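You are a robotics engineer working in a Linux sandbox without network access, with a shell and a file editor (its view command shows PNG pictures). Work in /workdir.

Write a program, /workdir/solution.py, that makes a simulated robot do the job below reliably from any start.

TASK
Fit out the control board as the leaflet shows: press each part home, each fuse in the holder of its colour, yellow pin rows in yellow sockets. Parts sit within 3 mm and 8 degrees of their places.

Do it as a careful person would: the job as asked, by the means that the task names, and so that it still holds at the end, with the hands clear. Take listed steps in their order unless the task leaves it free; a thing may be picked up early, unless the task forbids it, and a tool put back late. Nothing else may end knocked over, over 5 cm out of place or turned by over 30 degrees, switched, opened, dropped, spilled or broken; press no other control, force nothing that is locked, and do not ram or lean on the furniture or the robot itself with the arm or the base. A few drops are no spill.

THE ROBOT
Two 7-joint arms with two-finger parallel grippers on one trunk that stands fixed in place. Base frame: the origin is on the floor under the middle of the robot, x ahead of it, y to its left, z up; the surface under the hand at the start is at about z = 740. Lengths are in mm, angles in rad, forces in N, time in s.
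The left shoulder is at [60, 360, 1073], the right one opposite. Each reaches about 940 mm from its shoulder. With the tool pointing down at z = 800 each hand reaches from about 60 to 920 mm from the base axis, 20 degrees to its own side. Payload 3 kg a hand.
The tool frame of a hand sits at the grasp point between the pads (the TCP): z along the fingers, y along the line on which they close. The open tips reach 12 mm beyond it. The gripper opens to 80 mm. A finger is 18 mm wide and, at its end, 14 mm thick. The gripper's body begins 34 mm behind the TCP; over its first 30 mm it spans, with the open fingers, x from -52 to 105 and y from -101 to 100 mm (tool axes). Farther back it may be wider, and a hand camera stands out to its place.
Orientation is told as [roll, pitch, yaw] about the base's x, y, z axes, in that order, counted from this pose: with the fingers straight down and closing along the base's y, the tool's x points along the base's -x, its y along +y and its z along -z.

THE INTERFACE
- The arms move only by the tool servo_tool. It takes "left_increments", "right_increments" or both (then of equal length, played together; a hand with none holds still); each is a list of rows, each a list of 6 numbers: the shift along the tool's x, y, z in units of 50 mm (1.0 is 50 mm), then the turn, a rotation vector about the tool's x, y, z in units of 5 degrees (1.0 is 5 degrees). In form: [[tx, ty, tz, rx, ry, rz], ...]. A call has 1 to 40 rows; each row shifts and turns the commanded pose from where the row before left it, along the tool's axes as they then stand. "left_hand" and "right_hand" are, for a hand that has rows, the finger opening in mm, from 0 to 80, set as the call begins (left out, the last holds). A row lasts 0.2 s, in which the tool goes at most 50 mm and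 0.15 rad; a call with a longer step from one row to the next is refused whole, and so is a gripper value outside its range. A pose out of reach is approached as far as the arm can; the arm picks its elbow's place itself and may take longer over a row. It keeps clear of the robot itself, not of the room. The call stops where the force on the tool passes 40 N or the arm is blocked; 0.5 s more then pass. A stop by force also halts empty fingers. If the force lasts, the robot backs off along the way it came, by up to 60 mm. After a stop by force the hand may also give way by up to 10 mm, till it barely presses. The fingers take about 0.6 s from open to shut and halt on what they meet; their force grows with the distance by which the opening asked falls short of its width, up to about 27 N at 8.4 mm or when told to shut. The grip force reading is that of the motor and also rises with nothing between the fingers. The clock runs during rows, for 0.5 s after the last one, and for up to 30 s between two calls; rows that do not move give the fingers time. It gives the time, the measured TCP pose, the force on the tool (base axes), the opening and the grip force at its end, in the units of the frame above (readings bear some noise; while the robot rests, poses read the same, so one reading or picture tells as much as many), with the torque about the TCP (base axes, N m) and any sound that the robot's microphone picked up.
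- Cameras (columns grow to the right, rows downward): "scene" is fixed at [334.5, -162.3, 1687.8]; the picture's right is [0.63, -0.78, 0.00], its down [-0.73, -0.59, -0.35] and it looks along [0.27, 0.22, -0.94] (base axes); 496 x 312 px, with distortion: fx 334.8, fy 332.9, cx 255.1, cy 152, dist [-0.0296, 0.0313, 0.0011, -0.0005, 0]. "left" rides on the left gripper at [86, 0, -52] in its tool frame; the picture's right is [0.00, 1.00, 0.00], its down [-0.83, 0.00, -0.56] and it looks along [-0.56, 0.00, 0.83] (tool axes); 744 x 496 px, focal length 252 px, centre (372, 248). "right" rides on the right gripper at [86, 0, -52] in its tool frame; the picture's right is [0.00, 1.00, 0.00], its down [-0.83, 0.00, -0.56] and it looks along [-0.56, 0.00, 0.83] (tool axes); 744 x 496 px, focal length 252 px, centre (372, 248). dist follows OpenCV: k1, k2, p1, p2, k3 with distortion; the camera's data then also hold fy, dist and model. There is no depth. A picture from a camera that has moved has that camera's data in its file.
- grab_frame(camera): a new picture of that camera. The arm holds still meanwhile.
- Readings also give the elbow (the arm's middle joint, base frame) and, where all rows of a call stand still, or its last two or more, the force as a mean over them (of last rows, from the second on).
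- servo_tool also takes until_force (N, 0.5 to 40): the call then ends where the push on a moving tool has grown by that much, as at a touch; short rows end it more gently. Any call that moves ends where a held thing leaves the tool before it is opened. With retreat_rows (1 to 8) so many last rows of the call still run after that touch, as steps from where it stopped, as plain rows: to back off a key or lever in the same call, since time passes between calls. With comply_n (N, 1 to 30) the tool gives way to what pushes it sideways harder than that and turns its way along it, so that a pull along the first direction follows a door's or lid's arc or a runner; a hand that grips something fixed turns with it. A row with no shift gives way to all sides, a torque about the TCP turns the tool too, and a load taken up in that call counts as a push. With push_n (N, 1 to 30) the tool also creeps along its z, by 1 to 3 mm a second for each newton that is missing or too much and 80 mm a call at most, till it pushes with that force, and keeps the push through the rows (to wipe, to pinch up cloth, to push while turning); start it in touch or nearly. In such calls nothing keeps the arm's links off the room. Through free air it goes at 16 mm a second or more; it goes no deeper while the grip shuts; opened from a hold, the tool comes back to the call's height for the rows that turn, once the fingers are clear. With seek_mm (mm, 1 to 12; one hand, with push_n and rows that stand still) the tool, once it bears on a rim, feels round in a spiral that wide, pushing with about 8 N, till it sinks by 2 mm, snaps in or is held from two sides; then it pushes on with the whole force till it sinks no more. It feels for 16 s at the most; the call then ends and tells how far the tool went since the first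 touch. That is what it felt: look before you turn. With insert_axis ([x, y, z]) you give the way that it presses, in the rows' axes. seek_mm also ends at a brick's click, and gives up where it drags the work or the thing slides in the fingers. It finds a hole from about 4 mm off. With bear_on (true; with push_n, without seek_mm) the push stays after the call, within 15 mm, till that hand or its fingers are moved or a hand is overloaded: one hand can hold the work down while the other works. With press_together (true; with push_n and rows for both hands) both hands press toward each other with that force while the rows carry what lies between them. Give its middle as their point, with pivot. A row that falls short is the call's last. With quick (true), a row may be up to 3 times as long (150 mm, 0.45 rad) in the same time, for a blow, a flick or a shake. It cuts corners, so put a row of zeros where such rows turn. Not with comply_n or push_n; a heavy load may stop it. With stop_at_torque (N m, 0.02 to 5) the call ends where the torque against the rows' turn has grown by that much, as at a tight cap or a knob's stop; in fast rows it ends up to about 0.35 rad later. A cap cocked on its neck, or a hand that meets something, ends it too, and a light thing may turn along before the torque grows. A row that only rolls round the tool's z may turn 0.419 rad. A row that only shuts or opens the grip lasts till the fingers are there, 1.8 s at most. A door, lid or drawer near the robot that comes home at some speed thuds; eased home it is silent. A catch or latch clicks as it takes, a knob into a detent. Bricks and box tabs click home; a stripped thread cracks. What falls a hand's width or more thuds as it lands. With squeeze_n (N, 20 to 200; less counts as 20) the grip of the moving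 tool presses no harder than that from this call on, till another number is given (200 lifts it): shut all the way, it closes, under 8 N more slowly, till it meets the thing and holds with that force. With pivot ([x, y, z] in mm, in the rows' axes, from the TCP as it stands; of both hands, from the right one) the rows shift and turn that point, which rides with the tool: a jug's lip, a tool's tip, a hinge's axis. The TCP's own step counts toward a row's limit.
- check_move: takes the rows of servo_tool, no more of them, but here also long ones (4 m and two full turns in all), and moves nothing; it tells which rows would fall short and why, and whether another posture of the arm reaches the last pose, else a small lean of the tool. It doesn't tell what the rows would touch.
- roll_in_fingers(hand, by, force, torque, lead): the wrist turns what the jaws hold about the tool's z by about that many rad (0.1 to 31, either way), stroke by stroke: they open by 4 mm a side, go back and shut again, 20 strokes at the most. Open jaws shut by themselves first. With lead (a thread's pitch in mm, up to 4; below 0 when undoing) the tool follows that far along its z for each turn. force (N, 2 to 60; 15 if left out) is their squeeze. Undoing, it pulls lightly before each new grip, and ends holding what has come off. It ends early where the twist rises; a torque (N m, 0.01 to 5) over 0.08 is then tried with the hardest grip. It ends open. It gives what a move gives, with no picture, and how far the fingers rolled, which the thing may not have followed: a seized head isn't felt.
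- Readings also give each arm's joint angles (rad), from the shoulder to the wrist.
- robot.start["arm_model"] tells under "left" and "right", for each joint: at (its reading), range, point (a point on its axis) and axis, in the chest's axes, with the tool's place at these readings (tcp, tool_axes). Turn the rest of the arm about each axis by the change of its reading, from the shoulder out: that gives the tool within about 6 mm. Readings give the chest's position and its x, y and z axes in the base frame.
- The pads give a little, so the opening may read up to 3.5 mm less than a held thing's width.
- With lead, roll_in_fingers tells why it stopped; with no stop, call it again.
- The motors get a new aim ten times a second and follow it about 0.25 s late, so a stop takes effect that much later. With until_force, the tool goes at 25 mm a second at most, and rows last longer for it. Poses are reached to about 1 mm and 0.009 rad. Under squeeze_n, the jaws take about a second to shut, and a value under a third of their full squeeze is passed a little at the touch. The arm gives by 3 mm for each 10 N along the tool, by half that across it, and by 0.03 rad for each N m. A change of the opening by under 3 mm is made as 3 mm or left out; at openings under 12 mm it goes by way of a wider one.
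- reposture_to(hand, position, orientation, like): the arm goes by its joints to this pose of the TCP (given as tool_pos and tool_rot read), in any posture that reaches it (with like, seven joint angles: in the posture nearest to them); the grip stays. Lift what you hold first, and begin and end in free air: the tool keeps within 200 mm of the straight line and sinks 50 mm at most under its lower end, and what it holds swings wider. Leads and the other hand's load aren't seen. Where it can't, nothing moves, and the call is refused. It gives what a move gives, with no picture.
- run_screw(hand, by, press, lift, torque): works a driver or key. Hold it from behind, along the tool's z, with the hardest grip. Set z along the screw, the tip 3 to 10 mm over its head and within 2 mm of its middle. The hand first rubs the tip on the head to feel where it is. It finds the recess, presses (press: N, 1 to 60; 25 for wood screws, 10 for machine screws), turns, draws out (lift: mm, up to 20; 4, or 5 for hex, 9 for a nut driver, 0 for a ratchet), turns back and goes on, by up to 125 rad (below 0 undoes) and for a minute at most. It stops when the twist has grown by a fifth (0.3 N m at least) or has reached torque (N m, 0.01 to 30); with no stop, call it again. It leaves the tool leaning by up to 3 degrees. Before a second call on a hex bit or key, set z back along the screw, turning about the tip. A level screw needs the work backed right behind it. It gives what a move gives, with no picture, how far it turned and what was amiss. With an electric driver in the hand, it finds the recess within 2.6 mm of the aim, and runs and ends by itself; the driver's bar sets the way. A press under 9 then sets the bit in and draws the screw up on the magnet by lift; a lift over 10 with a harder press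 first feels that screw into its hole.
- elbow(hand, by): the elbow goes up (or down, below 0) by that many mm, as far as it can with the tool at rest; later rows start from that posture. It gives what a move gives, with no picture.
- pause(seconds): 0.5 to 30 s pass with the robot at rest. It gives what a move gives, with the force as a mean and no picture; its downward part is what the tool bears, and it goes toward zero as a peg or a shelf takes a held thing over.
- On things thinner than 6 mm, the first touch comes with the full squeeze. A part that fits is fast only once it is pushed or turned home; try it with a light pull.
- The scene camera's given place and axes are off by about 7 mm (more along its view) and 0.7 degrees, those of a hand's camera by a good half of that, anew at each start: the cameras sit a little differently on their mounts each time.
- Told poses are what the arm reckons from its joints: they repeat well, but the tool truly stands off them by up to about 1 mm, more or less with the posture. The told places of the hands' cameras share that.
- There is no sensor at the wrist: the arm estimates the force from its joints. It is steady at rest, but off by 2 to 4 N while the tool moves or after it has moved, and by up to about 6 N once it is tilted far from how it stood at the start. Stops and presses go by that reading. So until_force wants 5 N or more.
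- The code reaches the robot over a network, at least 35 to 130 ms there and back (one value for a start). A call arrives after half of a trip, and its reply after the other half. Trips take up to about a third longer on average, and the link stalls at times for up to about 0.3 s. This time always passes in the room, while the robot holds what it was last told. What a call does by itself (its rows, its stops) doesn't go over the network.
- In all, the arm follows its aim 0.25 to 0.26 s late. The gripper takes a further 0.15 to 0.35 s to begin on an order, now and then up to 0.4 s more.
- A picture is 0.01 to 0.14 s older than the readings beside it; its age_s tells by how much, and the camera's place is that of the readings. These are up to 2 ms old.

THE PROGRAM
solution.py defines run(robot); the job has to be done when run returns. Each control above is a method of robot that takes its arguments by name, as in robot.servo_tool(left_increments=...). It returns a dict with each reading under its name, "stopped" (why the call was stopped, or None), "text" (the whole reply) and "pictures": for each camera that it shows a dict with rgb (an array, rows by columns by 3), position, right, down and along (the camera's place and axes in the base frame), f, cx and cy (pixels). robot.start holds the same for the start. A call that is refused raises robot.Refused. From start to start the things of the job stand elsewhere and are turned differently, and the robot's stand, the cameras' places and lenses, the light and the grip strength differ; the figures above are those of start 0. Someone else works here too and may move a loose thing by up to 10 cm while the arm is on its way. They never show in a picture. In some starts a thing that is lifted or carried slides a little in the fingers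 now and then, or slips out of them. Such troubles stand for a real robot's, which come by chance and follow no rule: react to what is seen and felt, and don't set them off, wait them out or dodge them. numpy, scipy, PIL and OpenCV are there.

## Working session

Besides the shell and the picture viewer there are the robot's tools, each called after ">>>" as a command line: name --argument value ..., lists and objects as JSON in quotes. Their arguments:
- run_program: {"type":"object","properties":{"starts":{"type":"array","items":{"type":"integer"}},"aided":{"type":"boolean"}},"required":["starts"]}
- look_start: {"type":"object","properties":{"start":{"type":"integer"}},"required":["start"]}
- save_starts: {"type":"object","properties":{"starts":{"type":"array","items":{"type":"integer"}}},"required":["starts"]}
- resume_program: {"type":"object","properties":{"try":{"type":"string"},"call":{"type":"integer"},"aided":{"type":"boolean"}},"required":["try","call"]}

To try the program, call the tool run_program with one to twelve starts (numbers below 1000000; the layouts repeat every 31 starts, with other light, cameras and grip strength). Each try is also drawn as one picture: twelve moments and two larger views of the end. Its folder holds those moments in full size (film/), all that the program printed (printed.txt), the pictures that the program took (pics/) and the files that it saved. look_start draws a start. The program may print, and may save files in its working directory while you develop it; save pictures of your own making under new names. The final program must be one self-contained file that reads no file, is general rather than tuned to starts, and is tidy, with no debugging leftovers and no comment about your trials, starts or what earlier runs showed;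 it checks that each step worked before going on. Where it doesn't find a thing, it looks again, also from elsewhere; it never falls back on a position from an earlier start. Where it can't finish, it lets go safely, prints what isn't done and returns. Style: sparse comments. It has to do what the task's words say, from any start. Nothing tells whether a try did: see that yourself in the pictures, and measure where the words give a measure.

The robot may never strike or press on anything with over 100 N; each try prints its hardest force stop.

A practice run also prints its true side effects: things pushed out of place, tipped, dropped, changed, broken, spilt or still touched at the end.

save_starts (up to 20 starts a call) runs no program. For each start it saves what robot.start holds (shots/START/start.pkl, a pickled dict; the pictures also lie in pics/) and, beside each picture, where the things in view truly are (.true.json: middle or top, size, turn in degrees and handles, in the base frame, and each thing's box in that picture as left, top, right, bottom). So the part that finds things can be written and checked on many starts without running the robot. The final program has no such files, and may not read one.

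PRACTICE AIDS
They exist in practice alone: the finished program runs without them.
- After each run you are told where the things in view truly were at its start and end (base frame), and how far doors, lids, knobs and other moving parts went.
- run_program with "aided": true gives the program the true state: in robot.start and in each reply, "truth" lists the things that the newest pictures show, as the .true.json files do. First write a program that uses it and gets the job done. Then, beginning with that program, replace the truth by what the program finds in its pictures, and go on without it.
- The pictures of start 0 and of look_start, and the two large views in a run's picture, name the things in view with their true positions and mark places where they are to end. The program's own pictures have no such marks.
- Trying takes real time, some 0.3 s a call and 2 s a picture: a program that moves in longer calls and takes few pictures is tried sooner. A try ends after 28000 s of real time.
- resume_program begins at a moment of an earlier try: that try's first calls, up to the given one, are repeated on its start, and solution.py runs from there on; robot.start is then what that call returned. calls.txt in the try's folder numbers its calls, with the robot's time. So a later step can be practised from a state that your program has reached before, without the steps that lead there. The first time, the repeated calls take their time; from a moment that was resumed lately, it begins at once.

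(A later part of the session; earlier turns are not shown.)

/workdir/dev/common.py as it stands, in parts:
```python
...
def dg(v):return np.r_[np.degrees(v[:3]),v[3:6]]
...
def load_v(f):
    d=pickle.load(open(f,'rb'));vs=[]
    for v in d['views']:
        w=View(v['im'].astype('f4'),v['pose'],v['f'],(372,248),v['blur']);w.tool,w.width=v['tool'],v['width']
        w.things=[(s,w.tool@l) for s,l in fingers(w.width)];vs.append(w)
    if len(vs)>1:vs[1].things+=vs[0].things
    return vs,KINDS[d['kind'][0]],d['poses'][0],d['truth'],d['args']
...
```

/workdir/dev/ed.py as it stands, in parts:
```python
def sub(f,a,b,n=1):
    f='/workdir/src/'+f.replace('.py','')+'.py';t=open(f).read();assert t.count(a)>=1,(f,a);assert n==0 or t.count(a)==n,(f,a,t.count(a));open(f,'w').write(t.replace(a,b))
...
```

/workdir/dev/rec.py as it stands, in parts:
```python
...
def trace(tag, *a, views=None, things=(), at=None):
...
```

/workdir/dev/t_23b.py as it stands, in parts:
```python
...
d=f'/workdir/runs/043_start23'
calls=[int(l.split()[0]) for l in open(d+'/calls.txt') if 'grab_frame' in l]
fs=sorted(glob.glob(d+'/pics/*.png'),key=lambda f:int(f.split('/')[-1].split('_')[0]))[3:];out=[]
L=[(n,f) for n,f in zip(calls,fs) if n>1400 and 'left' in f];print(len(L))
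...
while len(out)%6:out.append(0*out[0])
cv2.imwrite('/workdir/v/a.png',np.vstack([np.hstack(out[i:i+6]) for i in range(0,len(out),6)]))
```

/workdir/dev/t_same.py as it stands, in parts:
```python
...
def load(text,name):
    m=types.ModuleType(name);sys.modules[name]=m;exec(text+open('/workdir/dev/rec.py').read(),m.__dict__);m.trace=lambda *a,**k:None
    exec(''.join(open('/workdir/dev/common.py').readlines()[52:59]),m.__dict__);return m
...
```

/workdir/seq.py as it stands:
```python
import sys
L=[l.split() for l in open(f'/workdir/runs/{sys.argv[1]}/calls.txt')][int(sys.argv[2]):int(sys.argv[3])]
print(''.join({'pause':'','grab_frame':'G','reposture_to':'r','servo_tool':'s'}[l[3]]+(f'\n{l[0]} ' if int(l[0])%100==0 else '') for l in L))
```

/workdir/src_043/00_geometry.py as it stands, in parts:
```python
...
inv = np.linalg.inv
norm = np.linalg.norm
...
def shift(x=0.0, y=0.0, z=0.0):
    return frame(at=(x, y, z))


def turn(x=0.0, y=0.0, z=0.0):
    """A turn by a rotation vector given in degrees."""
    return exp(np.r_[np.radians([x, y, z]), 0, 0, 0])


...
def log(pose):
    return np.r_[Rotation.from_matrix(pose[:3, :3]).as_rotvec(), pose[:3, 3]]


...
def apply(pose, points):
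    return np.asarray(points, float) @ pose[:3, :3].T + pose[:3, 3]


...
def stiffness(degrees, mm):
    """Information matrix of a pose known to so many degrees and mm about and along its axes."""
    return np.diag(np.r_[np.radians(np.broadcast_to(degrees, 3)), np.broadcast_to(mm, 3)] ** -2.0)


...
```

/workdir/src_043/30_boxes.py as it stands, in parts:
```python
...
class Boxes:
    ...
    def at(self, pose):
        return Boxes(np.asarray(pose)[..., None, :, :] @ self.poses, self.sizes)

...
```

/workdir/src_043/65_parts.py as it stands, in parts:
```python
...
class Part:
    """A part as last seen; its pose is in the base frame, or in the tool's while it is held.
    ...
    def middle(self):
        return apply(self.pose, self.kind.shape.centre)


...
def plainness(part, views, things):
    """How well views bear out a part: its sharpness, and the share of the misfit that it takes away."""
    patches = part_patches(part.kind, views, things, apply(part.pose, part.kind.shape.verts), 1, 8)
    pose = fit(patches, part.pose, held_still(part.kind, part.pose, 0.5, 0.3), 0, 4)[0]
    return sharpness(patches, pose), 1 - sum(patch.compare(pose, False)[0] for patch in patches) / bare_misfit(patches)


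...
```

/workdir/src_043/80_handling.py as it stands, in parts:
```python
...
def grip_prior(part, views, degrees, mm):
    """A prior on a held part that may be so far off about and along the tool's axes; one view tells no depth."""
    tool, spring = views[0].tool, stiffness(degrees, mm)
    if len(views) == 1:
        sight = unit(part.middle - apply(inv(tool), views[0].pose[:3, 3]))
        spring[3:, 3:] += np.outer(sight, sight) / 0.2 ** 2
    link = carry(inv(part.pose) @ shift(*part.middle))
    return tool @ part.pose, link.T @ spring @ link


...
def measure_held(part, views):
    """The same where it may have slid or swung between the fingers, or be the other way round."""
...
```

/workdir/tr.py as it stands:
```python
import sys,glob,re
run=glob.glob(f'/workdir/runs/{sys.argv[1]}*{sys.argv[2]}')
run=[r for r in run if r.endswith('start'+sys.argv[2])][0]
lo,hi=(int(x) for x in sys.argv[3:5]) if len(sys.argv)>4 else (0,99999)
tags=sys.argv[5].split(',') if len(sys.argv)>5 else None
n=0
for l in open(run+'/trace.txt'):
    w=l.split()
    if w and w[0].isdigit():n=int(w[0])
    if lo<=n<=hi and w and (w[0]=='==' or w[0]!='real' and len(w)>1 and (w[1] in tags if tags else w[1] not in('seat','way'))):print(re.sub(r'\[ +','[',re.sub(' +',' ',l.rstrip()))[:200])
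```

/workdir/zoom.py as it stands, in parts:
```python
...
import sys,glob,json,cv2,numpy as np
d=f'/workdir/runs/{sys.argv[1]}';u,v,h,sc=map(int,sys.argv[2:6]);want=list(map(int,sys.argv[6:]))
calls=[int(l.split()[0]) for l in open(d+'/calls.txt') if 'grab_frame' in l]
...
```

```bash
cd /workdir && export OMP_NUM_THREADS=1 && grep -n "^def fit(" -A42 src/20_vision.py && cat > /tmp/e1.py <<'E'
exec(open('/workdir/dev/ed.py').read())
sub('80_handling','''    """A prior on a held part that may be so far off about and along the tool's axes; one view tells no depth."""
    tool, spring = views[0].tool, stiffness(degrees, mm)
''','''    """A prior on a held part that may be so far off about and along the tool's axes.

    The pads square up a part that they hold by its sides, and a single view tells no depth."""
    tool, spring, centre = views[0].tool, stiffness(degrees, mm), shift(*part.kind.shape.centre)
    x, y, z = part.pose[1, :3]
    skew = (np.degrees(np.arctan2(y, x)) + 45) % 90 - 45
    if abs(skew) < 7 and abs(z) < 0.3:
        part = part.at(part.pose @ centre @ turn(z=skew) @ inv(centre))
        spring[:3, :3] += np.outer(part.pose[:3, 2], part.pose[:3, 2]) / np.radians(0.05) ** 2
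''')
E
python3 /tmp/e1.py && cat > dev/t_square3.py <<'E'
exec(open('/workdir/dev/common.py').read())
import collections
def one(f):
    vs,kind,pose,t,args=load_v(f);tool=vs[0].tool
    part=Part(kind,inv(tool)@pose,100);seen=measure_held(part,vs);p=seen.pose;y=p[1,:3];a=abs(y).argmax()
    sk=(np.degrees(np.arctan2(y[1],y[0]))+45)%90-45
    e0=t['centre']-apply(pose,kind.shape.centre) if t else np.full(3,np.nan);e1=t['centre']-apply(tool@p,kind.shape.centre) if t else e0
    sh=lambda q:max(plainness(Part(kind,tool@q),[v],[])[0] for v in vs)
    return (kind.name.split()[-1],'xyz'[a],round(vs[0].width/3)*3,p[2,2]<-.8),np.r_[sk,np.degrees(y[2]),np.degrees(part.pose[1,2]),seen.middle-part.middle,part.middle[1],seen.middle[1],dg(log(p@inv(part.pose)))[1],norm(e0),norm(e1),sh(part.pose),sh(p),seen.lead],f
c=collections.Counter();fs=[]
for f in sorted(glob.glob('/workdir/runs/039_*/v*_gauge.pkl')+glob.glob('/workdir/runs/042_*/v*_gauge.pkl')):
    d=pickle.load(open(f,'rb'));k=d['kind'][0];run=f.split('/')[-2];top=(inv(d['views'][0]['tool'])@d['poses'][0])[2,2]<-.8;c[k,run,top]+=1
    if c[k,run,top]<=(3 if 'fuse' in k and top else 1):fs.append(f)
print(len(fs))
with Pool(2) as p:res=p.map(one,fs,1)
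pickle.dump(res,open('/tmp/sq3.pkl','wb'))
print('skew roll oldroll | dx dy dz | oldy y | dpitch | e0 e1 | sharp0 sharp1')
for k in sorted({r[0] for r in res}):
    a=np.array([r[1] for r in res if r[0]==k]);print(k,len(a),np.sqrt(np.nanmean(a[:,:-1]**2,0)),'min sharp',a[:,-3:-1].min(0),'min lead',a[:,-1].min().round())
E
time python3 dev/t_square3.py
```

```text
267:def fit(patches, pose, prior, slack=0.0, rounds=12):
268-    """Moves a pose till the patches match. prior is (pose, information); each view may be off by slack mm.
269-
270-    Returns the pose, its misfit and the information that the pictures gave on it."""
271-    patches = [p for p in patches if not p.empty]
272-    centre, spring = prior[0], prior[1] * ECHO
273-    views = list(dict.fromkeys(p.view for p in patches))
274-    n = 6 + 3 * len(views)
275-    give = ECHO * max(slack, 1e-3) ** -2
276-    offsets, best, gain = np.zeros((len(views), 3)), None, 1.0
277-    for _ in range(rounds + 1):
278-        system, pull = np.diag(np.r_[np.zeros(6), np.full(n - 6, give)]), np.r_[np.zeros(6), -give * offsets.ravel()]
279-        away = log(inv(pose) @ centre)
280-        cost = away @ spring @ away + give * (offsets ** 2).sum()
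281-        for patch in patches:
282-            k = views.index(patch.view)
283-            misfit, square, slope = patch.compare(pose @ shift(*offsets[k]))
284-            link = np.eye(6, n)
285-            link[3:, 6 + 3 * k:9 + 3 * k] = np.eye(3)
286-            system += link.T @ square @ link
287-            pull += link.T @ slope
288-            cost += misfit
289-        if best is None or cost < best[1]:
290-            known = system[:6, :6] - system[:6, 6:] @ np.linalg.solve(system[6:, 6:], system[6:, :6])
291-            system[:6, :6] += spring
292-            pull[:6] += spring @ away
293-            step = np.linalg.solve(system + 0.002 * np.diag(np.diag(system)), pull)
294-            best, gain = (pose, cost, known, offsets), min(gain * 1.5, 2.0)
295-            if max(abs(step[:3]).max() * 15, abs(step[3:]).max()) < 0.01:
296-                break
297-        else:
298-            gain /= 3
299-            if gain < 0.15:
300-                break
301-        pose = best[0] @ exp(gain * step[:6])
302-        offsets = best[3] + gain * step[6:].reshape(-1, 3)
303-    return best[:3]
304-
305-
306-def sharpness(patches, pose):
307-    """By what share the misfit grows, at the least, when the shape is drawn 1.5 mm aside in every view."""
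308-    here = sum(patch.compare(pose, False)[0] for patch in patches)
309-    aside = [sum(patch.compare(shift(*patch.view.pose[:3, axis] * way) @ pose, False)[0] for patch in patches)
251
skew roll oldroll | dx dy dz | oldy y | dpitch | e0 e1 | sharp0 sharp1
('display', 'x', 30, True) 1 [0.03 3.64 3.8  0.01 0.02 0.   2.24 2.26 0.02 1.26 1.27 1.33 1.3 ] min sharp [1.33 1.3 ] min lead 212.0
('display', 'x', 36, False) 3 [0.02 0.49 0.45 0.01 0.03 0.03 0.24 0.25 1.34 0.77 0.8  0.92 0.91] min sharp [0.5  0.48] min lead 18.0
('display', 'x', 36, True) 8 [0.03 0.42 0.55 0.03 0.03 0.02 0.33 0.31 0.14 0.99 1.   1.63 1.65] min sharp [0.65 0.64] min lead 191.0
('display', 'y', 21, True) 3 [0.01 0.98 1.12 0.02 0.03 0.02 0.31 0.28 0.04 0.6  0.57 1.6  1.6 ] min sharp [1.13 1.13] min lead 468.0
('display', 'y', 24, False) 2 [0.01 0.36 0.3  0.01 0.03 0.01 0.58 0.56 0.03 0.82 0.81 0.96 0.95] min sharp [0.69 0.68] min lead 348.0
('display', 'y', 24, True) 7 [0.01 0.93 0.79 0.03 0.08 0.04 0.13 0.18 0.04 0.78 0.82 1.29 1.29] min sharp [0.65 0.65] min lead 96.0
('driver', 'x', 9, True) 2 [0.   0.3  0.36 0.03 0.03 0.03 0.24 0.21 0.13 0.73 0.75 1.03 1.06] min sharp [0.82 0.84] min lead 1000.0
('driver', 'y', 12, True) 17 [0.02 0.92 0.78 0.03 0.04 0.06 0.22 0.22 0.13 0.82 0.81 1.36 1.35] min sharp [0.87 0.86] min lead 1000.0
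('driver', 'y', 18, False) 3 [0.02 1.01 0.99 0.06 0.02 0.05 0.25 0.25 0.57 0.75 0.74 0.59 0.58] min sharp [0.3  0.29] min lead 1000.0
('driver', 'y', 18, True) 1 [0.03 0.22 0.05 0.04 0.09 0.05 0.01 0.1  0.24 0.5  0.46 0.99 1.05] min sharp [0.99 1.05] min lead 1000.0
('driver', 'y', 21, False) 17 [0.01 1.36 1.02 0.05 0.21 0.04 0.18 0.31 0.24 1.05 1.1  0.45 0.44] min sharp [0.12 0.06] min lead 1000.0
('fuse', 'x', 18, False) 39 [0.01 1.32 1.19 0.07 0.08 0.05 0.25 0.28 0.35 1.01 1.02 0.81 0.79] min sharp [0.12 0.09] min lead 189.0
('fuse', 'x', 18, True) 12 [0.01 1.28 1.16 0.04 0.03 0.06 0.19 0.21 0.26 0.93 0.93 0.76 0.74] min sharp [0.44 0.39] min lead 286.0
('fuse', 'y', 3, False) 2 [  0.03   1.58   1.36   0.75   0.02   5.2    0.1    0.11 126.38   0.66   5.46   0.28   0.23] min sharp [0.26 0.21] min lead 109.0
('fuse', 'y', 3, True) 32 [0.   1.69 1.57 0.05 0.27 0.06 0.37 0.35 0.34 0.84 0.83 0.71 0.71] min sharp [0.37 0.37] min lead 174.0
('plug', 'x', 15, False) 17 [0.   1.3  1.01 0.04 0.09 0.04 0.29 0.35 0.43 0.9  0.89 0.6  0.59] min sharp [0.05 0.04] min lead 18.0
('plug', 'x', 15, True) 17 [0.   0.87 0.89 0.02 0.07 0.04 0.26 0.24 0.22 0.95 0.95 1.2  1.21] min sharp [0.73 0.72] min lead 581.0
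('plug', 'y', 12, False) 2 [0.   1.01 1.22 0.02 0.   0.02 0.08 0.08 0.16 1.24 1.24 0.62 0.62] min sharp [0.29 0.29] min lead 738.0
('plug', 'y', 12, True) 2 [0.   2.4  1.7  0.01 0.1  0.05 0.21 0.13 0.25 0.64 0.56 0.88 0.87] min sharp [0.8  0.84] min lead 557.0
('radio', 'x', 21, False) 5 [0.01 0.34 0.67 0.06 0.03 0.05 0.35 0.36 0.07 0.81 0.79 0.87 0.87] min sharp [0.54 0.56] min lead 1000.0
('radio', 'y', 24, False) 2 [0.02 0.6  0.46 0.08 0.02 0.06 0.3  0.3  0.04 0.61 0.6  1.3  1.29] min sharp [0.93 0.91] min lead 1000.0
('radio', 'y', 24, True) 19 [0.01 0.96 0.91 0.01 0.04 0.03 0.18 0.17 0.11 0.81 0.81 0.9  0.9 ] min sharp [0.4  0.42] min lead 1000.0
('relay', 'x', 21, False) 15 [0.01 1.24 1.54 0.08 0.12 0.07 0.26 0.3  0.14 0.88 0.88 0.78 0.77] min sharp [0.22 0.2 ] min lead 1000.0
('relay', 'x', 21, True) 10 [0.01 1.37 1.31 0.09 0.17 0.11 0.52 0.48 0.19 0.89 0.93 0.52 0.5 ] min sharp [0.21 0.2 ] min lead 1000.0
('relay', 'x', 24, False) 2 [0.   3.5  3.35 0.08 0.07 0.08 0.61 0.66 0.36 1.54 1.46 0.28 0.26] min sharp [0.15 0.18] min lead 1000.0
('relay', 'y', 15, False) 3 [0.01 2.39 2.21 0.11 0.04 0.04 0.23 0.26 0.12 0.94 0.95 0.34 0.35] min sharp [0.21 0.2 ] min lead 1000.0
('relay', 'y', 15, True) 8 [0.01 0.84 0.91 0.05 0.11 0.03 0.33 0.29 0.17 0.92 0.93 0.73 0.73] min sharp [0.33 0.29] min lead 1000.0
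real	3m34.220s
user	7m1.738s
sys	0m1.588s
```

```bash
cd /workdir && export OMP_NUM_THREADS=1 && cat > /tmp/t.py <<'E'
exec(open('/workdir/dev/common.py').read())
res=pickle.load(open('/tmp/sq3.pkl','rb'))
for k,a,f in res:
    if k==('fuse','y',3,False) or k==('fuse','y',3,True):print(k[3],a[[1,2,4,6,7,8,9,10,11,12,13]],f[14:])
fs=[f for k,a,f in res if a[10]>3]
exec(open('/workdir/src_043/80_handling.py').read().split('def refit_held')[0])
for f in fs:
    vs,kind,pose,t,args=load_v(f);tool=vs[0].tool
    part=Part(kind,inv(tool)@pose,100);seen=measure_held(part,vs);print('old',f,seen.middle-part.middle,seen.lead,args,t)
E
python3 /tmp/t.py
```

```text
True [  0.57   0.33  -0.03   0.55   0.52  -0.11   1.09   1.05   0.67   0.68 583.61] 039_start10/v0746_gauge.pkl
True [  2.57   1.68  -0.14   0.3    0.16  -0.04   0.8    0.64   0.67   0.66 482.86] 039_start10/v0809_gauge.pkl
True [ -0.83  -0.77   0.25   0.1    0.36   0.21   1.11   0.86   0.52   0.47 438.46] 039_start12/v0641_gauge.pkl
True [  0.43  -0.13   0.33  -0.17   0.15   0.28   0.96   0.76   0.52   0.53 549.5 ] 039_start12/v0703_gauge.pkl
True [ -2.79  -2.27   0.4    0.13   0.53   0.23   1.11   0.75   0.52   0.57 553.41] 039_start12/v0745_gauge.pkl
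True [ -3.25  -3.4    0.32   0.33   0.64   0.     1.29   0.98   0.53   0.57 564.67] 039_start12/v0790_gauge.pkl
True [  2.09   1.89  -0.11  -0.25  -0.36  -0.     0.51   0.39   0.88   0.9  602.85] 039_start14/v0615_gauge.pkl
False [ -1.28  -1.01  -0.02  -0.14  -0.16  -0.02   0.82   0.83   0.26   0.26 469.65] 039_start14/v0653_gauge.pkl
False [  1.83  -1.63  -0.01  -0.01  -0.02 178.73   0.45   7.68   0.3    0.21 108.77] 039_start14/v0674_gauge.pkl
True [  0.65   1.07  -0.29   0.21  -0.08   0.28   1.01   1.18   0.61   0.57 483.31] 039_start17/v0724_gauge.pkl
True [ -0.89  -0.76  -0.08   0.28   0.2   -0.08   0.84   0.8    0.37   0.37 173.8 ] 039_start3/v0697_gauge.pkl
True [  0.19   1.67  -0.32   0.45   0.13   0.68   0.94   0.76   0.83   0.85 330.22] 039_start3/v0755_gauge.pkl
True [ -1.43  -2.06   0.16  -0.49  -0.33   0.48   1.03   1.     0.64   0.65 530.12] 039_start4/v1016_gauge.pkl
True [ -3.15  -3.05   0.07   0.36   0.43   0.01   0.18   0.14   0.86   0.86 646.68] 039_start5/v0597_gauge.pkl
True [ -0.89  -0.73  -0.06   0.18   0.12   0.03   0.57   0.53   0.78   0.79 447.8 ] 039_start5/v0659_gauge.pkl
True [ -0.26   0.03   0.04   0.18   0.22   0.08   0.87   0.88   1.     0.94 747.23] 039_start6/v0799_gauge.pkl
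True [ -0.76   1.11  -0.36   0.44   0.08   0.56   0.63   0.31   0.47   0.45 707.02] 039_start7/v1042_gauge.pkl
True [ -0.65  -0.38  -0.05   0.45   0.4    0.11   0.27   0.25   0.63   0.65 494.46] 042_start0/v0801_gauge.pkl
True [  1.05   0.34   0.09  -0.07   0.02   0.2    0.75   0.85   0.84   0.88 335.17] 042_start1/v0576_gauge.pkl
True [  0.08   0.21   0.06  -0.08  -0.02  -0.04   1.07   1.12   1.01   1.03 332.12] 042_start1/v0665_gauge.pkl
True [ -1.9   -0.78  -0.11   0.38   0.27  -0.11   0.83   0.87   0.64   0.61 638.6 ] 042_start11/v0723_gauge.pkl
True [ -2.37  -1.54   0.44   0.37   0.8   -0.92   0.57   0.89   0.62   0.57 632.4 ] 042_start15/v0696_gauge.pkl
True [ -1.04  -1.28   0.37   0.06   0.43  -0.44   1.1    1.12   0.73   0.64 683.29] 042_start15/v0749_gauge.pkl
True [ -0.65  -0.8    0.36  -0.01   0.35  -0.49   0.29   0.52   0.77   0.7  624.25] 042_start15/v0825_gauge.pkl
True [  3.02   3.31   0.48  -0.56  -0.08   0.7    0.78   1.17   0.86   0.79 308.64] 042_start18/v0758_gauge.pkl
True [ -0.06  -0.1    0.13   0.05   0.18  -0.     0.65   0.66   0.81   0.83 503.47] 042_start19/v0585_gauge.pkl
True [ -2.77  -3.03   0.24   0.24   0.48  -0.16   0.64   0.74   0.58   0.59 461.62] 042_start19/v0648_gauge.pkl
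True [ -0.06   0.31   0.02   0.11   0.14   0.41   0.83   0.82   0.69   0.61 602.79] 042_start2/v0634_gauge.pkl
True [ -1.8   -1.5    0.13   0.32   0.45   0.27   0.88   1.     0.7    0.69 642.24] 042_start20/v0620_gauge.pkl
True [ -2.14  -1.66  -0.06   0.61   0.55   0.16   0.82   0.73   0.77   0.77 667.99] 042_start20/v0680_gauge.pkl
True [ -1.4   -1.19  -0.28   0.76   0.48   0.24   0.66   0.59   0.55   0.52 504.46] 042_start8/v0535_gauge.pkl
True [  0.92   0.82   0.4   -0.47  -0.07   0.31   0.3    0.54   0.78   0.75 710.6 ] 042_start8/v1057_gauge.pkl
True [  1.72   0.57   0.4   -0.57  -0.17   0.05   0.81   0.92   0.82   0.84 712.5 ] 042_start8/v1094_gauge.pkl
True [  1.81   1.25   0.48  -0.56  -0.07   0.38   1.08   1.36   0.69   0.79 708.4 ] 042_start8/v1133_gauge.pkl
old /workdir/runs/039_start14/v0674_gauge.pkl [ 1.09  0.15 -7.36] 113.01867500046319 ['left', array([-0.43, -0.01,  0.56]), array([-1.63,  0.37,  0.49]), 0.30049234581741446, 186.9095641750282] {'name': 'blue blade fuse', 'centre': [483.0, -65.0, 854.0], 'size': [19.0, 5.0, 19.0], 'yaw': 140.0, 'tilt': 75, 'foot_top_z': [843.0, 865.0]}
```

```bash
cd /workdir && grep -h -c nudge runs/04[012]_*/trace.txt | tr '\n' ' '; echo; grep -E "nudge" runs/04[012]_*/trace.txt | cut -c1-170; for s in 21 22 24 25 26 27 28 29 30; do echo $s $(wc -l < runs/043_start$s/calls.txt) $(tail -1 runs/043_start$s/calls.txt) $(python3 seq.py 043_start$s 0 9999 | tr -d '\n0-9 ' | grep -oE "sr+s{3,6}r+G" | wc -l); done; python3 seq.py 043_start30 200 1800
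```

```text
2 1 0 0 0 0 0 4 1 0 0 0 
runs/040_start13/trace.txt:413 nudge 0.68 left [ 0.11  0.11  0.17  0.51 25.42  0.31] 24.53 [-1.8  0.1  0. ]
runs/040_start13/trace.txt:428 nudge 0.17 left [ 0.23  0.11 -0.03 -0.13 25.94  1.01] 24.53 [-2.7  0.3 -1.4]
runs/041_start12/trace.txt:475 nudge 12.48 left [ 0.26 -0.01  0.11 -0.78 24.21  1.69] 24.53 [ 1.6 -0.3 -0.3]
runs/042_start18/trace.txt:454 nudge 7.23 right [ -0.1   -0.21   0.18   0.52 -25.4   -0.68] -24.53 [-0.7  2.8 -0.3]
runs/042_start18/trace.txt:471 nudge 12.06 left [ 0.29 -0.11  0.03  1.04 25.1   0.8 ] 24.53 [1.3 1.1 0.3]
runs/042_start18/trace.txt:484 nudge 9.09 left [ 0.29 -0.11 -0.09  0.32 24.6   2.13] 24.53 [-0.8 -3.5  3.9]
runs/042_start18/trace.txt:499 nudge 8.77 left [ 0.23  0.    0.2  -0.29 24.74  0.43] 24.53 [ 0.  -0.1  0.7]
runs/042_start19/trace.txt:397 nudge 0.67 left [ 0.11 -0.11 -0.18 -0.04 22.33  1.33] 24.53 [-0.4 -0.9  0.7]
21 1006 1006 1739.0 s reposture_to 0
22 1072 1072 1777.8 s reposture_to 2
24 1242 1242 1985.1 s reposture_to 0
25 941 941 1582.0 s reposture_to 0
26 1052 1052 1787.0 s reposture_to 0
27 1121 1121 1955.4 s reposture_to 2
28 1899 1899 3077.4 s reposture_to 8
29 1475 1475 2291.1 s reposture_to 1
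30 1796 1796 3684.9 s reposture_to 7
GrsrrrGssssrrrrrrGGrrrrsGGsssssrrrrGGrrrrrGssssssssssrsGssssrsrrGssssrrrrrGGrrGGrrrsGGsss
300 ssrrrrrGGrrrrrGssssssrsGssssrsrGsrGrrGsrrGssssrrrrGGrrGGrrrsGGsssssrrrrrGGrrrrrGssssssrs
400 GssssrsrrrssssrrrsrGrGsrssssssrGrGrsrrrsssssrrrGrrGrGrrGsrrssssssrGrrGsrrGssssssrGrrGs
500 rrGssssssrGrGsrGrrGrrGrGrsrrGrrGrrrrGrrGrrGrrGrrGrrGrrrGrrrGrrGrrrGrrGrGrrGrr
600 GsrGssssssrrGrrGrGrGsrrGsssssrGrGsrGrGrGrrGsrrGssssssrGrGsrGrGrrGrrGrGrrGrrGrr
700 GrrGrrGsrGrGrGrGrGrGrGrGrGrsrGrGrGrGrGrGrGrGrGsrrGrrGrrrrGrGrsrrrGrrGrrrr
800 GrrGrrGrrGrrrGrGrrGrrGrrGrrGrrrrGrrGrrGrGrrrGrGrrGrGrrGrrGrrGrrGrGrrGrrGrr
900 GsrGrGrGrGrGrGrGrGrGrsrGrGrGrGrGrGrGrGrGrrsrGrrGrrGrGrrGrrGrrGrrGsrrGssss
1000 sssrGrrGsrrGsssssssrrGrGsrGrGsrGrrGrrGrrGrrGrGsrrGsssssssrrGssssrrrrrrGGrrrrrrsGGss
1100 sssrrrrGGrrrrGssssssssrsGssssrrsrGssssrrrrrGGrrrsssrsrGrrGsrrGssssrrrGGrrrsGGsssssrrrrGGr
1200 rrrrGssssssrsGsssssrGsssssrrrsssrsrGrrGrrsrGssssrrrrGGrrrrrrrrssssGGsssssrrrGGrrrrGsssssss
1300 ssrsGssssrrsrrGssssrrrrrGGrrrrrrGsssssssrrsGsssssrrGssssrrrrrrrGGrrrrGssssssrsGsssssrGssss
1400 rrrrrGGrrrrrrsGGsssssrrrrGGrrrrGssssssssrsGssssrsrGssssrrrrGGrrrrrrsGGsssssrrrrrGGrrrGssss
1500 ssssssrsGsssssrrGssssrrrGGrrrrsGGsssssrrrrrrrGGrrrrGssssssrsGsssssrGrGrGrGrGrGrGrGrG
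1600 rsrGrGrGrGrGrGrGrGrGrrsrGrGsrrsssssrGrGsrssssrrsrrGrrGrrrsrrssssrrrrrGrrGrrrsrrssss
1700 rrrrGrGrrrsrGssssrrrrrsssrrGrrGsrrGssssrrrGGrrrrsGGsssssrrrrGGrrrrrrGssssssssrsGssssr
```

```bash
cd /workdir && cat > dev/t_seq.py <<'E'
# t_seq.py RUN_DIR lo hi [every]: middle of each hand picture
import sys,glob,json,cv2,numpy as np
d=f'/workdir/runs/{sys.argv[1]}';lo,hi=map(int,sys.argv[2:4]);ev=int(sys.argv[4]) if len(sys.argv)>4 else 1
calls=[int(l.split()[0]) for l in open(d+'/calls.txt') if 'grab_frame' in l]
fs=sorted(glob.glob(d+'/pics/*.png'),key=lambda f:int(f.split('/')[-1].split('_')[0]))[3:];out=[]
L=[(n,f) for n,f in zip(calls,fs) if lo<=n<=hi];print(len(L))
for n,f in L[::ev][:36]:
    im=cv2.imread(f)[130:380,212:532];im=cv2.resize((255*(im/255)**.7).astype('u1'),(240,188))
    cv2.putText(im,f'{n}{f.split("_")[-1][0]}',(3,13),0,.45,(0,255,255),1);out.append(im)
while len(out)%6:out.append(0*out[0])
cv2.imwrite('/workdir/v/a.png',np.vstack([np.hstack(out[i:i+6]) for i in range(0,len(out),6)]))
E
python3 dev/t_seq.py 043_start30 400 680 1
```

```text
54
```

View /workdir/v/a.png

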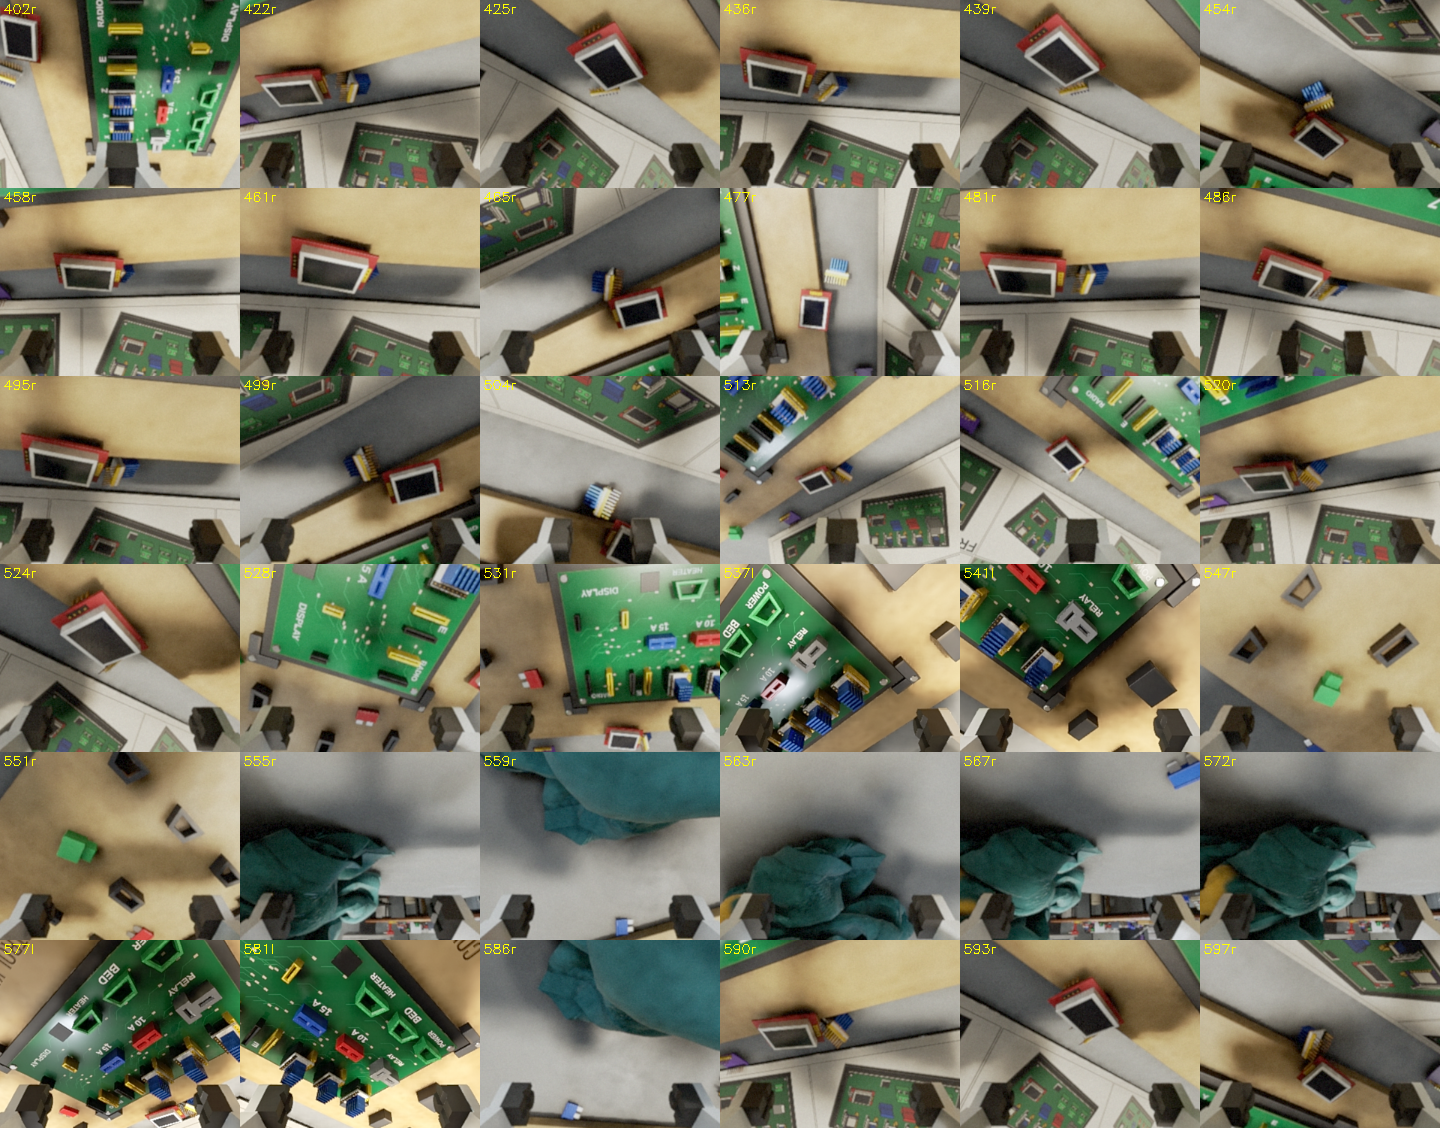

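```bash
cd /workdir && python3 - <<'E'
import re
L=[l.split() for l in open('/workdir/runs/043_start30/calls.txt')]
s=''.join(l[3][0] for l in L)
print([(m.start()+1,len(m.group())-1) for m in re.finditer(r'[gr]s{4,}',s) if 400<m.start()<1100 ],[m.start()+1 for m in re.finditer(r'rs{4,}',s) if 400<m.start()<1100])
E
python3 dev/t_seq.py 043_start30 597 680 1; cp v/a.png v/b.png;  python3 dev/t_seq.py 043_start30 975 1095 1; python3 - <<'E'
import cv2,numpy as np
cv2.imwrite('/workdir/v/a.png',np.vstack([cv2.imread('/workdir/v/b.png'),cv2.imread('/workdir/v/a.png')]))
E
```

```text
[(402, 4), (411, 4), (427, 6), (444, 5), (468, 6), (486, 6), (504, 6), (605, 6), (630, 5), (660, 6), (996, 7), (1015, 7), (1064, 7), (1075, 4), (1098, 5)] [411, 427, 444, 468]
19
23
```

View /workdir/v/a.png

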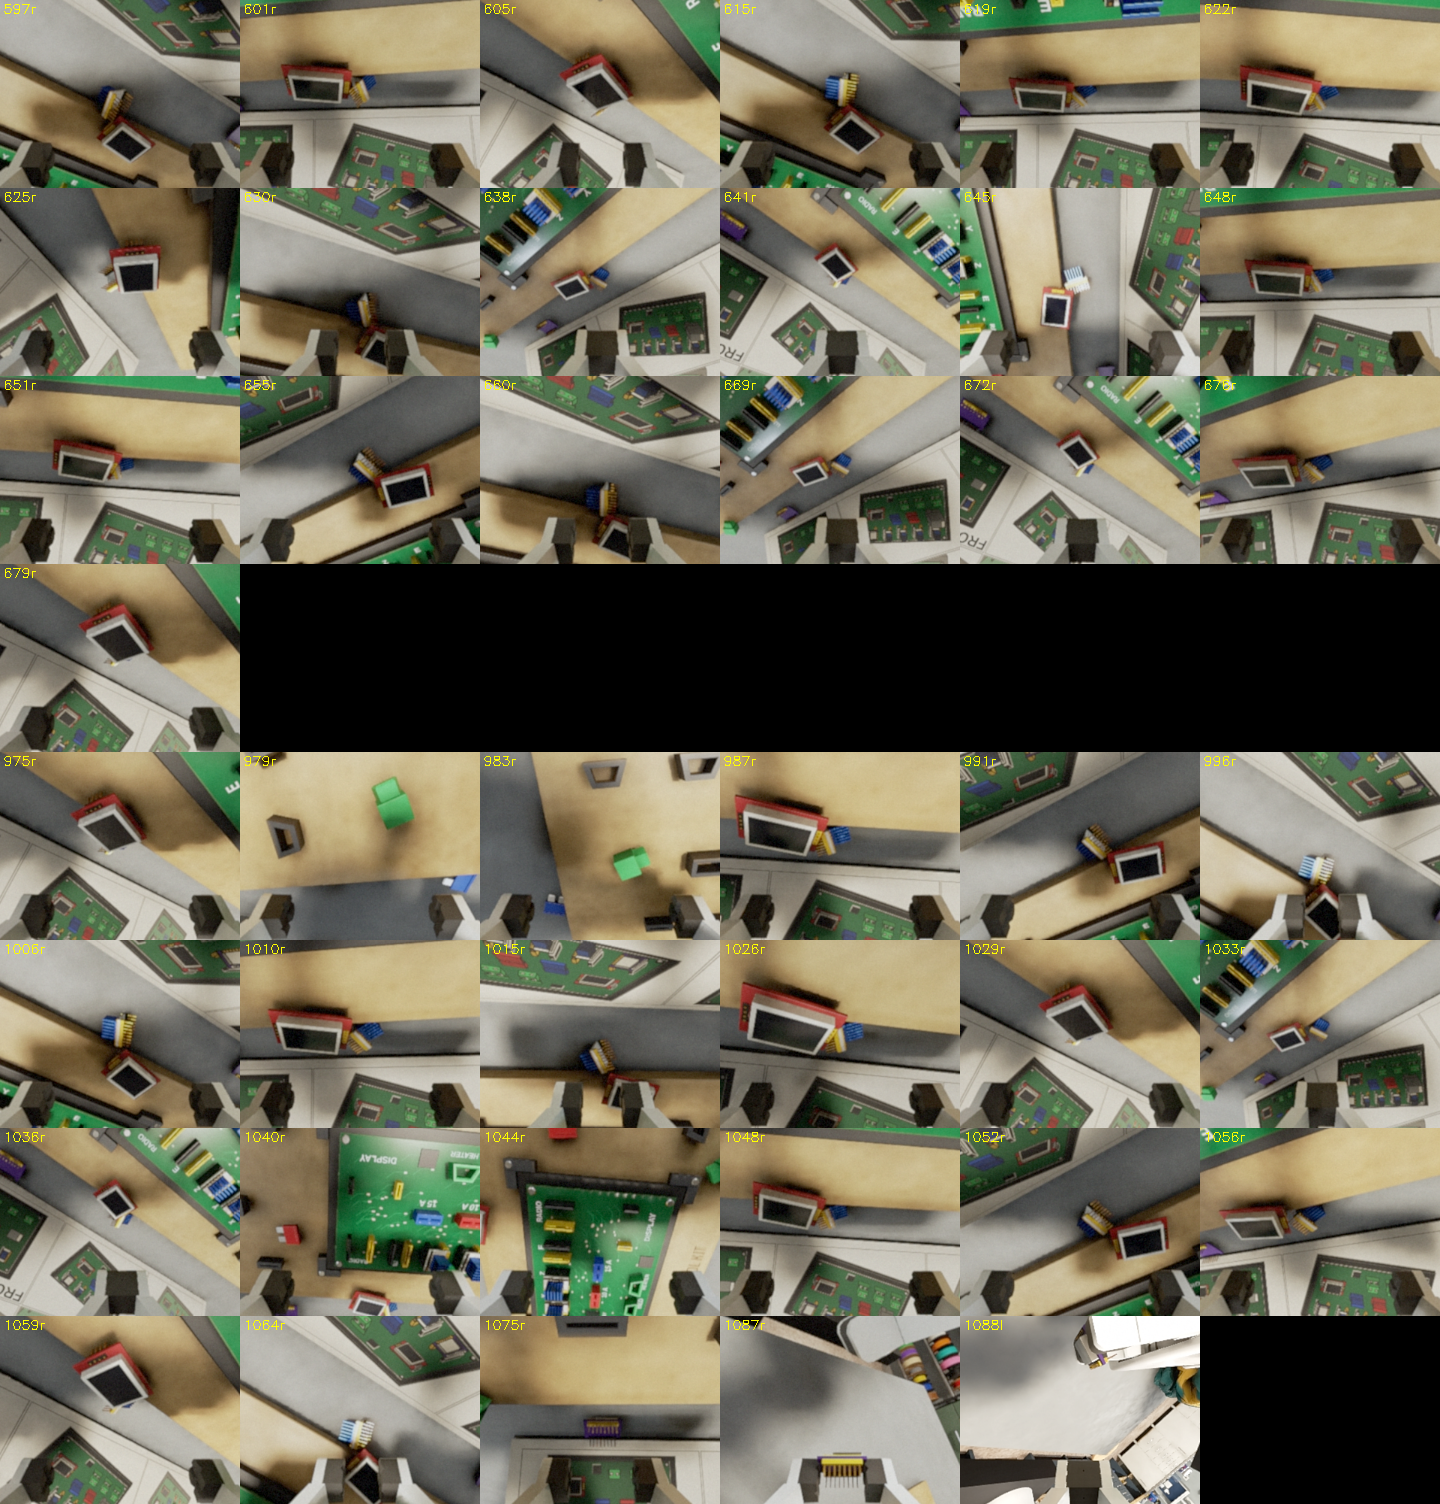

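```bash
cd /workdir; python3 - <<'E'
import glob
for f in sorted(glob.glob('runs/03[5-9]_*/trace.txt')+glob.glob('runs/04*/trace.txt')):
    L=open(f).read().split('\n');kind=None
    for i,l in enumerate(L):
        w=l.split()
        if len(w)>3 and w[1]=='route':kind=w[3]
        if len(w)>3 and w[1]=='grip' and w[-1]=='True':
            print(f[5:-10],kind,l,'=>',' ; '.join(x[:60] for x in L[i+1:i+4]))
E
python3 tr.py 042 18 440 560 | cut -c1-170
```

```text
039_start12 driver 477 grip 25.2 28.48 16.9 True => 484 laid [-0.19 -0.43 -0.63] 3.46 ; 494 inspect [505.   9. 746.] driver 1.85 1000.0 | true [ 0.4 ; 494 route 3 driver 14.41 left [504.   9. 747.] 106.08 True
039_start13 driver 415 grip 21.0 24.82 3.0 True => 421 laid [ 0.49  1.36 -0.73] 2.79 ; 431 inspect [439.  57. 746.] None 0 None ; 445 inspect [480.  -6. 746.] None 0 None
039_start13 red 1537 grip 18.6 21.08 18.4 True => 1543 laid [ 0.16 -0.36 -0.98] 2.32 ; 1553 inspect [416.  17. 746.] red fuse 1.71 1000.0 | true [  ; 1553 route 5 red fuse 19.51 right [408.  10. 742.] 90.0 True
039_start3 driver 520 grip 22.8 23.66 17.8 True => 527 laid [-0.35  0.36  0.01] 4.46 ; 536 inspect [505.   8. 747.] driver 2.2 1000.0 | true [ 0.2  ; 536 route 3 driver 13.61 left [505.   9. 750.] 106.61 True
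039_start4 red 739 grip 18.0 20.91 17.5 True => 746 laid [-0.63 -0.09 -0.25] 2.07 ; 757 inspect [505.   9. 746.] red fuse 2.11 615.02 | true [-0 ; 757 route 5 red fuse 19.6 right [504.   9. 742.] 90.0 True
039_start6 driver 459 grip 27.1 28.47 18.9 True => 464 laid [-0.33  0.48 -0.6 ] 4.28 ; 475 inspect [454.   9. 746.] None 0 None ; 490 inspect [456. -49. 746.] driver 1.33 1000.0 | true [ 0.1
039_start7 red 574 grip 18.2 21.29 17.9 True => 580 laid [-0.37 -0.07 -1.09] 2.45 ; 589 inspect [504.  58. 747.] red fuse 2.97 386.58 | true [ 0 ; 589 route 5 red fuse 19.59 right [502.  62. 743.] 90.0 True
042_start0 blue 693 grip 17.3 23.8 0.0 True => 695 TROUBLE the blue fuse is not to be had at [ 541. -142.   ; 704 inspect [ 541. -142.  760.] blue fuse 1.26 519.06 | true ; 704 route 6 blue fuse 59.85 right [ 544. -150.  756.] 90.0 F
042_start0 blue 711 grip 17.3 19.22 0.5 True => 713 TROUBLE the blue fuse is not to be had at [ 544. -150.   ; 722 inspect [ 544. -150.  760.] blue fuse 1.46 321.68 | true ; 722 route 6 blue fuse 64.61 right [ 542. -151.  756.] 90.0 F
042_start0 blue 729 grip 16.7 21.93 0.0 True => 731 TROUBLE the blue fuse is not to be had at [ 542. -151.   ; 740 inspect [ 542. -151.  760.] blue fuse 1.41 1000.0 | true ; 740 route 6 blue fuse 70.65 right [ 539. -152.  756.] 90.0 F
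042_start0 blue 747 grip 18.1 19.66 18.6 True => 751 laid [ 0.61 -0.35 -0.8 ] 1.72 ; 761 inspect [439.   9. 746.] blue fuse 2.74 217.1 | true [ 0 ; 761 route 6 blue fuse 18.96 right [439.   8. 742.] 90.0 True
042_start16 blue 613 grip 23.4 25.16 18.0 True => 617 laid [ 0.5  -0.18 -0.73] 0.92 ; 628 inspect [454.  10. 746.] blue fuse 2.07 732.21 | true [- ; 628 route 6 blue fuse 19.21 left [455.  10. 742.] 90.0 True
042_start18 driver 516 grip 19.0 26.1 0.0 True => 518 TROUBLE the driver is not to be had at [726.  69. 750.] ; 526 inspect [726.  69. 746.] driver 1.52 1000.0 | true [0.   ; 526 route 3 driver 24.98 left [727.  69. 750.] 90.0 True
443 before | true [-0.4 -0.6 0.3] 0.0
443 board [0.07 -0.02 -0.07 -0.11 -0.08 -0.69] [0.49]
445 pressed 30.0 [-0.86 0.4 0.87] [1.5 -0.4 30.3] True
449 after 1.07 | true [-0.4 -0.6 0.3] 0.0
== 2 driver True False [([0.6, -0.0, 0.5], -90.0, 0)] ck 449
449 route 3 driver 57.6 left [730. 20. 750.] 106.61 False
454 nudge 7.23 right [-0.1 -0.21 0.18 0.52 -25.4 -0.68] -24.53 [-0.7 2.8 -0.3]
455 TROUBLE the driver is not to be had at [730. 32. 750.]
465 inspect [730. 32. 746.] driver 0.72 1000.0 | true [1.1 0.6 1.5] -0.3
465 route 3 driver 58.38 left [723. 36. 750.] 105.26 False
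471 nudge 12.06 left [0.29 -0.11 0.03 1.04 25.1 0.8 ] 24.53 [1.3 1.1 0.3]
472 TROUBLE the driver is not to be had at [725. 48. 750.]
479 inspect [725. 48. 746.] driver 1.51 1000.0 | true [-0.5 -0.3 0.2] -1.6
479 route 3 driver 56.79 left [725. 47. 750.] 106.61 False
484 nudge 9.09 left [0.29 -0.11 -0.09 0.32 24.6 2.13] 24.53 [-0.8 -3.5 3.9]
485 TROUBLE the driver is not to be had at [727. 59. 750.]
494 inspect [727. 59. 746.] driver 1.15 1000.0 | true [-0.1 0.2 0.6] -1.6
494 route 3 driver 56.43 left [726. 59. 750.] 106.61 False
499 nudge 8.77 left [0.23 0. 0.2 -0.29 24.74 0.43] 24.53 [0. -0.1 0.7]
500 TROUBLE the driver is not to be had at [728. 71. 750.]
509 inspect [728. 71. 746.] driver 1.58 1000.0 | true [-0.5 -0.1 0.2] -1.6
509 route 3 driver 57.39 left [726. 69. 750.] 106.61 False
513 hover [-0.01 -0.15 -0.02] 1.08 True | true [-0.5 0. 0.2] -1.2
515 down [-0.08 -0. -0.13 -0.01 -1.02 -0.13] 0.0 [-0.5 0.3 1. ]
516 grip 19.0 26.1 0.0 True
518 TROUBLE the driver is not to be had at [726. 69. 750.]
526 inspect [726. 69. 746.] driver 1.52 1000.0 | true [0. 0.1 0.1] 3.0
526 route 3 driver 24.98 left [727. 69. 750.] 90.0 True
531 hover [-0.35 0.15 -0.01] 1.39 True | true [0.2 0.1 0.3] 2.5
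533 down [0.22 0.07 -0.07 -0.45 0.06 0.17] 0.0 [1.7 0.9 1.5]
534 grip 15.1 15.33 23.0 False
544 gauge left [0.22 -0.06 -0.9 ] [0.87 -2.87 1.55] 1.33 1000.0 | true [0.3 0.1 -0.8] -0.9
552 spot [-0.64 0.19 0.96] grasp [0. 2.47 21.8 ] [-0. -0.26 -0.97] 8.8 5.0 9.61 | true [-0.1 -0.6 0.1] 0.5
555 taken [-0.02 -0.04 0.44 -0.39 -0. -0.09] 8.2 [0.5 -1.4 2.9] [0.1 1.2 -0.7]
```

```bash
cd /workdir && grep -n "def make_room" -A32 src_039/*.py src_040pre/*.py | cut -d- -f3- | cut -c1-150 | head -80; grep -E "^[0-9]+ (drag|room)" -A3 runs/0[34]*/trace.txt | cut -c1-190 | head -60
```

```text
(no output)
```

```bash
cd /workdir && grep -n -i "drag\|make_room" src_0*/*.py | cut -c1-170 | head; cat runs/03[6-9]*/trace.txt runs/04[01]*/trace.txt | awk '{print $2}' | sort | uniq -c | sort -rn | head -50 | tr '\n' ' '; python3 tr.py 040 13 405 445 | cut -c1-150;  python3 tr.py 041 12 470 495 | cut -c1-150; python3 tr.py 042 19 390 415 | cut -c1-150
```

```text
src_030/45_hands.py:84:        """Presses down, leaning in so that the arm's give does not drag the work."""
src_032/45_hands.py:84:        """Presses down, leaning in so that the arm's give does not drag the work."""
src_033pre/45_hands.py:84:        """Presses down, leaning in so that the arm's give does not drag the work."""
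src_035/45_hands.py:84:        """Presses down, leaning in so that the arm's give does not drag the work."""
src_039/45_hands.py:89:        """Presses down, leaning in so that the arm's give does not drag the work."""
src_040pre/45_hands.py:89:        """Presses down, leaning in so that the arm's give does not drag the work."""
src_042/45_hands.py:89:        """Presses down, leaning in so that the arm's give does not drag the work."""
src_043/45_hands.py:89:        """Presses down, leaning in so that the arm's give does not drag the work."""
src_043pre/45_hands.py:89:        """Presses down, leaning in so that the arm's give does not drag the work."""
    341 inspect     260 gauge     255 board     195 route     189 hover     174 grip     174 down     138 pressed     132 push     127 seat     127 check     124 after     121 spot     112 before     110 taken      62 risen      56 TROUBLE      35 laid      25 eased      19 4      17 no      13 !!      12 8      12 3      11 5      10 6      10 2      10 1      10 0       9 9       9 7       9 11       9 10       4 160       4 140       3 nudge       3 [       3 212       3 207       3 201       3 189       3 157       3 151       2 25       2 239       2 216       2 215       2 204       2 188       2 187 406 route 3 driver 57.25 left [735. 145. 747.] 106.08 False
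413 nudge 0.68 left [0.11 0.11 0.17 0.51 25.42 0.31] 24.53 [-1.8 0.1 0. ]
414 TROUBLE the driver is not to be had at [739. 156. 747.]
422 inspect [739. 156. 746.] driver 2.25 1000.0 | true [0.3 0.2 0.2] -1.1
422 route 3 driver 56.71 left [736. 161. 747.] 106.08 False
428 nudge 0.17 left [0.23 0.11 -0.03 -0.13 25.94 1.01] 24.53 [-2.7 0.3 -1.4]
429 TROUBLE the driver is not to be had at [738. 173. 747.]
436 inspect [738. 173. 746.] driver 1.9 1000.0 | true [0.3 0.2 0.2] -1.1
436 route 3 driver 55.73 left [733. 177. 747.] 106.08 False
440 hover [0.44 0.04 0.04] 2.14 True | true [0.2 -0.1 -0.1] -0.9
442 down [0.2 -0.01 -0.14 -0.86 0.05 0.24] 0.0 [-1.9 1. -0.7]
443 grip 19.5 21.86 38.4 False
445 !! reposture_to stopped (left hand): the held thing left the tool; the commanded pose is now the measured one []
445 TROUBLE the driver slipped out at [691. 190. 808.]
475 nudge 12.48 left [0.26 -0.01 0.11 -0.78 24.21 1.69] 24.53 [1.6 -0.3 -0.3]
476 TROUBLE the driver is not to be had at [872. 124. 747.]
484 inspect [872. 124. 746.] driver 1.02 1000.0 | true [0.2 -2.2 1. ] -7.1
484 route 3 driver 55.55 left [876. 124. 747.] 106.08 False
489 hover [0.63 -0.59 0.2 ] 0.78 True | true [-0.6 1.7 0.5] -5.4
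491 down [0.24 0.11 -0.22 0.69 -0.29 -1.04] 2.5 [-0.3 3. -2. ]
492 grip 20.4 22.48 27.9 False
390 after 0.42 | true [-0.2 0.9 0. ] -0.0
== 2 driver True False [([-0.9, -0.1, 0.2], -90.0, 0)] ck 390
390 route 3 driver 56.8 left [741. 164. 747.] 106.08 False
397 nudge 0.67 left [0.11 -0.11 -0.18 -0.04 22.33 1.33] 24.53 [-0.4 -0.9 0.7]
398 TROUBLE the driver is not to be had at [745. 175. 747.]
407 inspect [745. 175. 746.] driver 1.61 1000.0 | true [0.6 0.1 0.2] -1.1
407 route 3 driver 18.11 left [741. 177. 747.] 106.08 True
412 hover [-0.03 -0.15 -0.01] 1.88 True | true [0.3 -0.6 -0.1] -1.1
415 down [-0.11 0.09 0.01 -0.03 -0.64 -12.65] 0.0 [0.9 1.8 0.9]
415 grip 25.7 20.32 0.1 False
```

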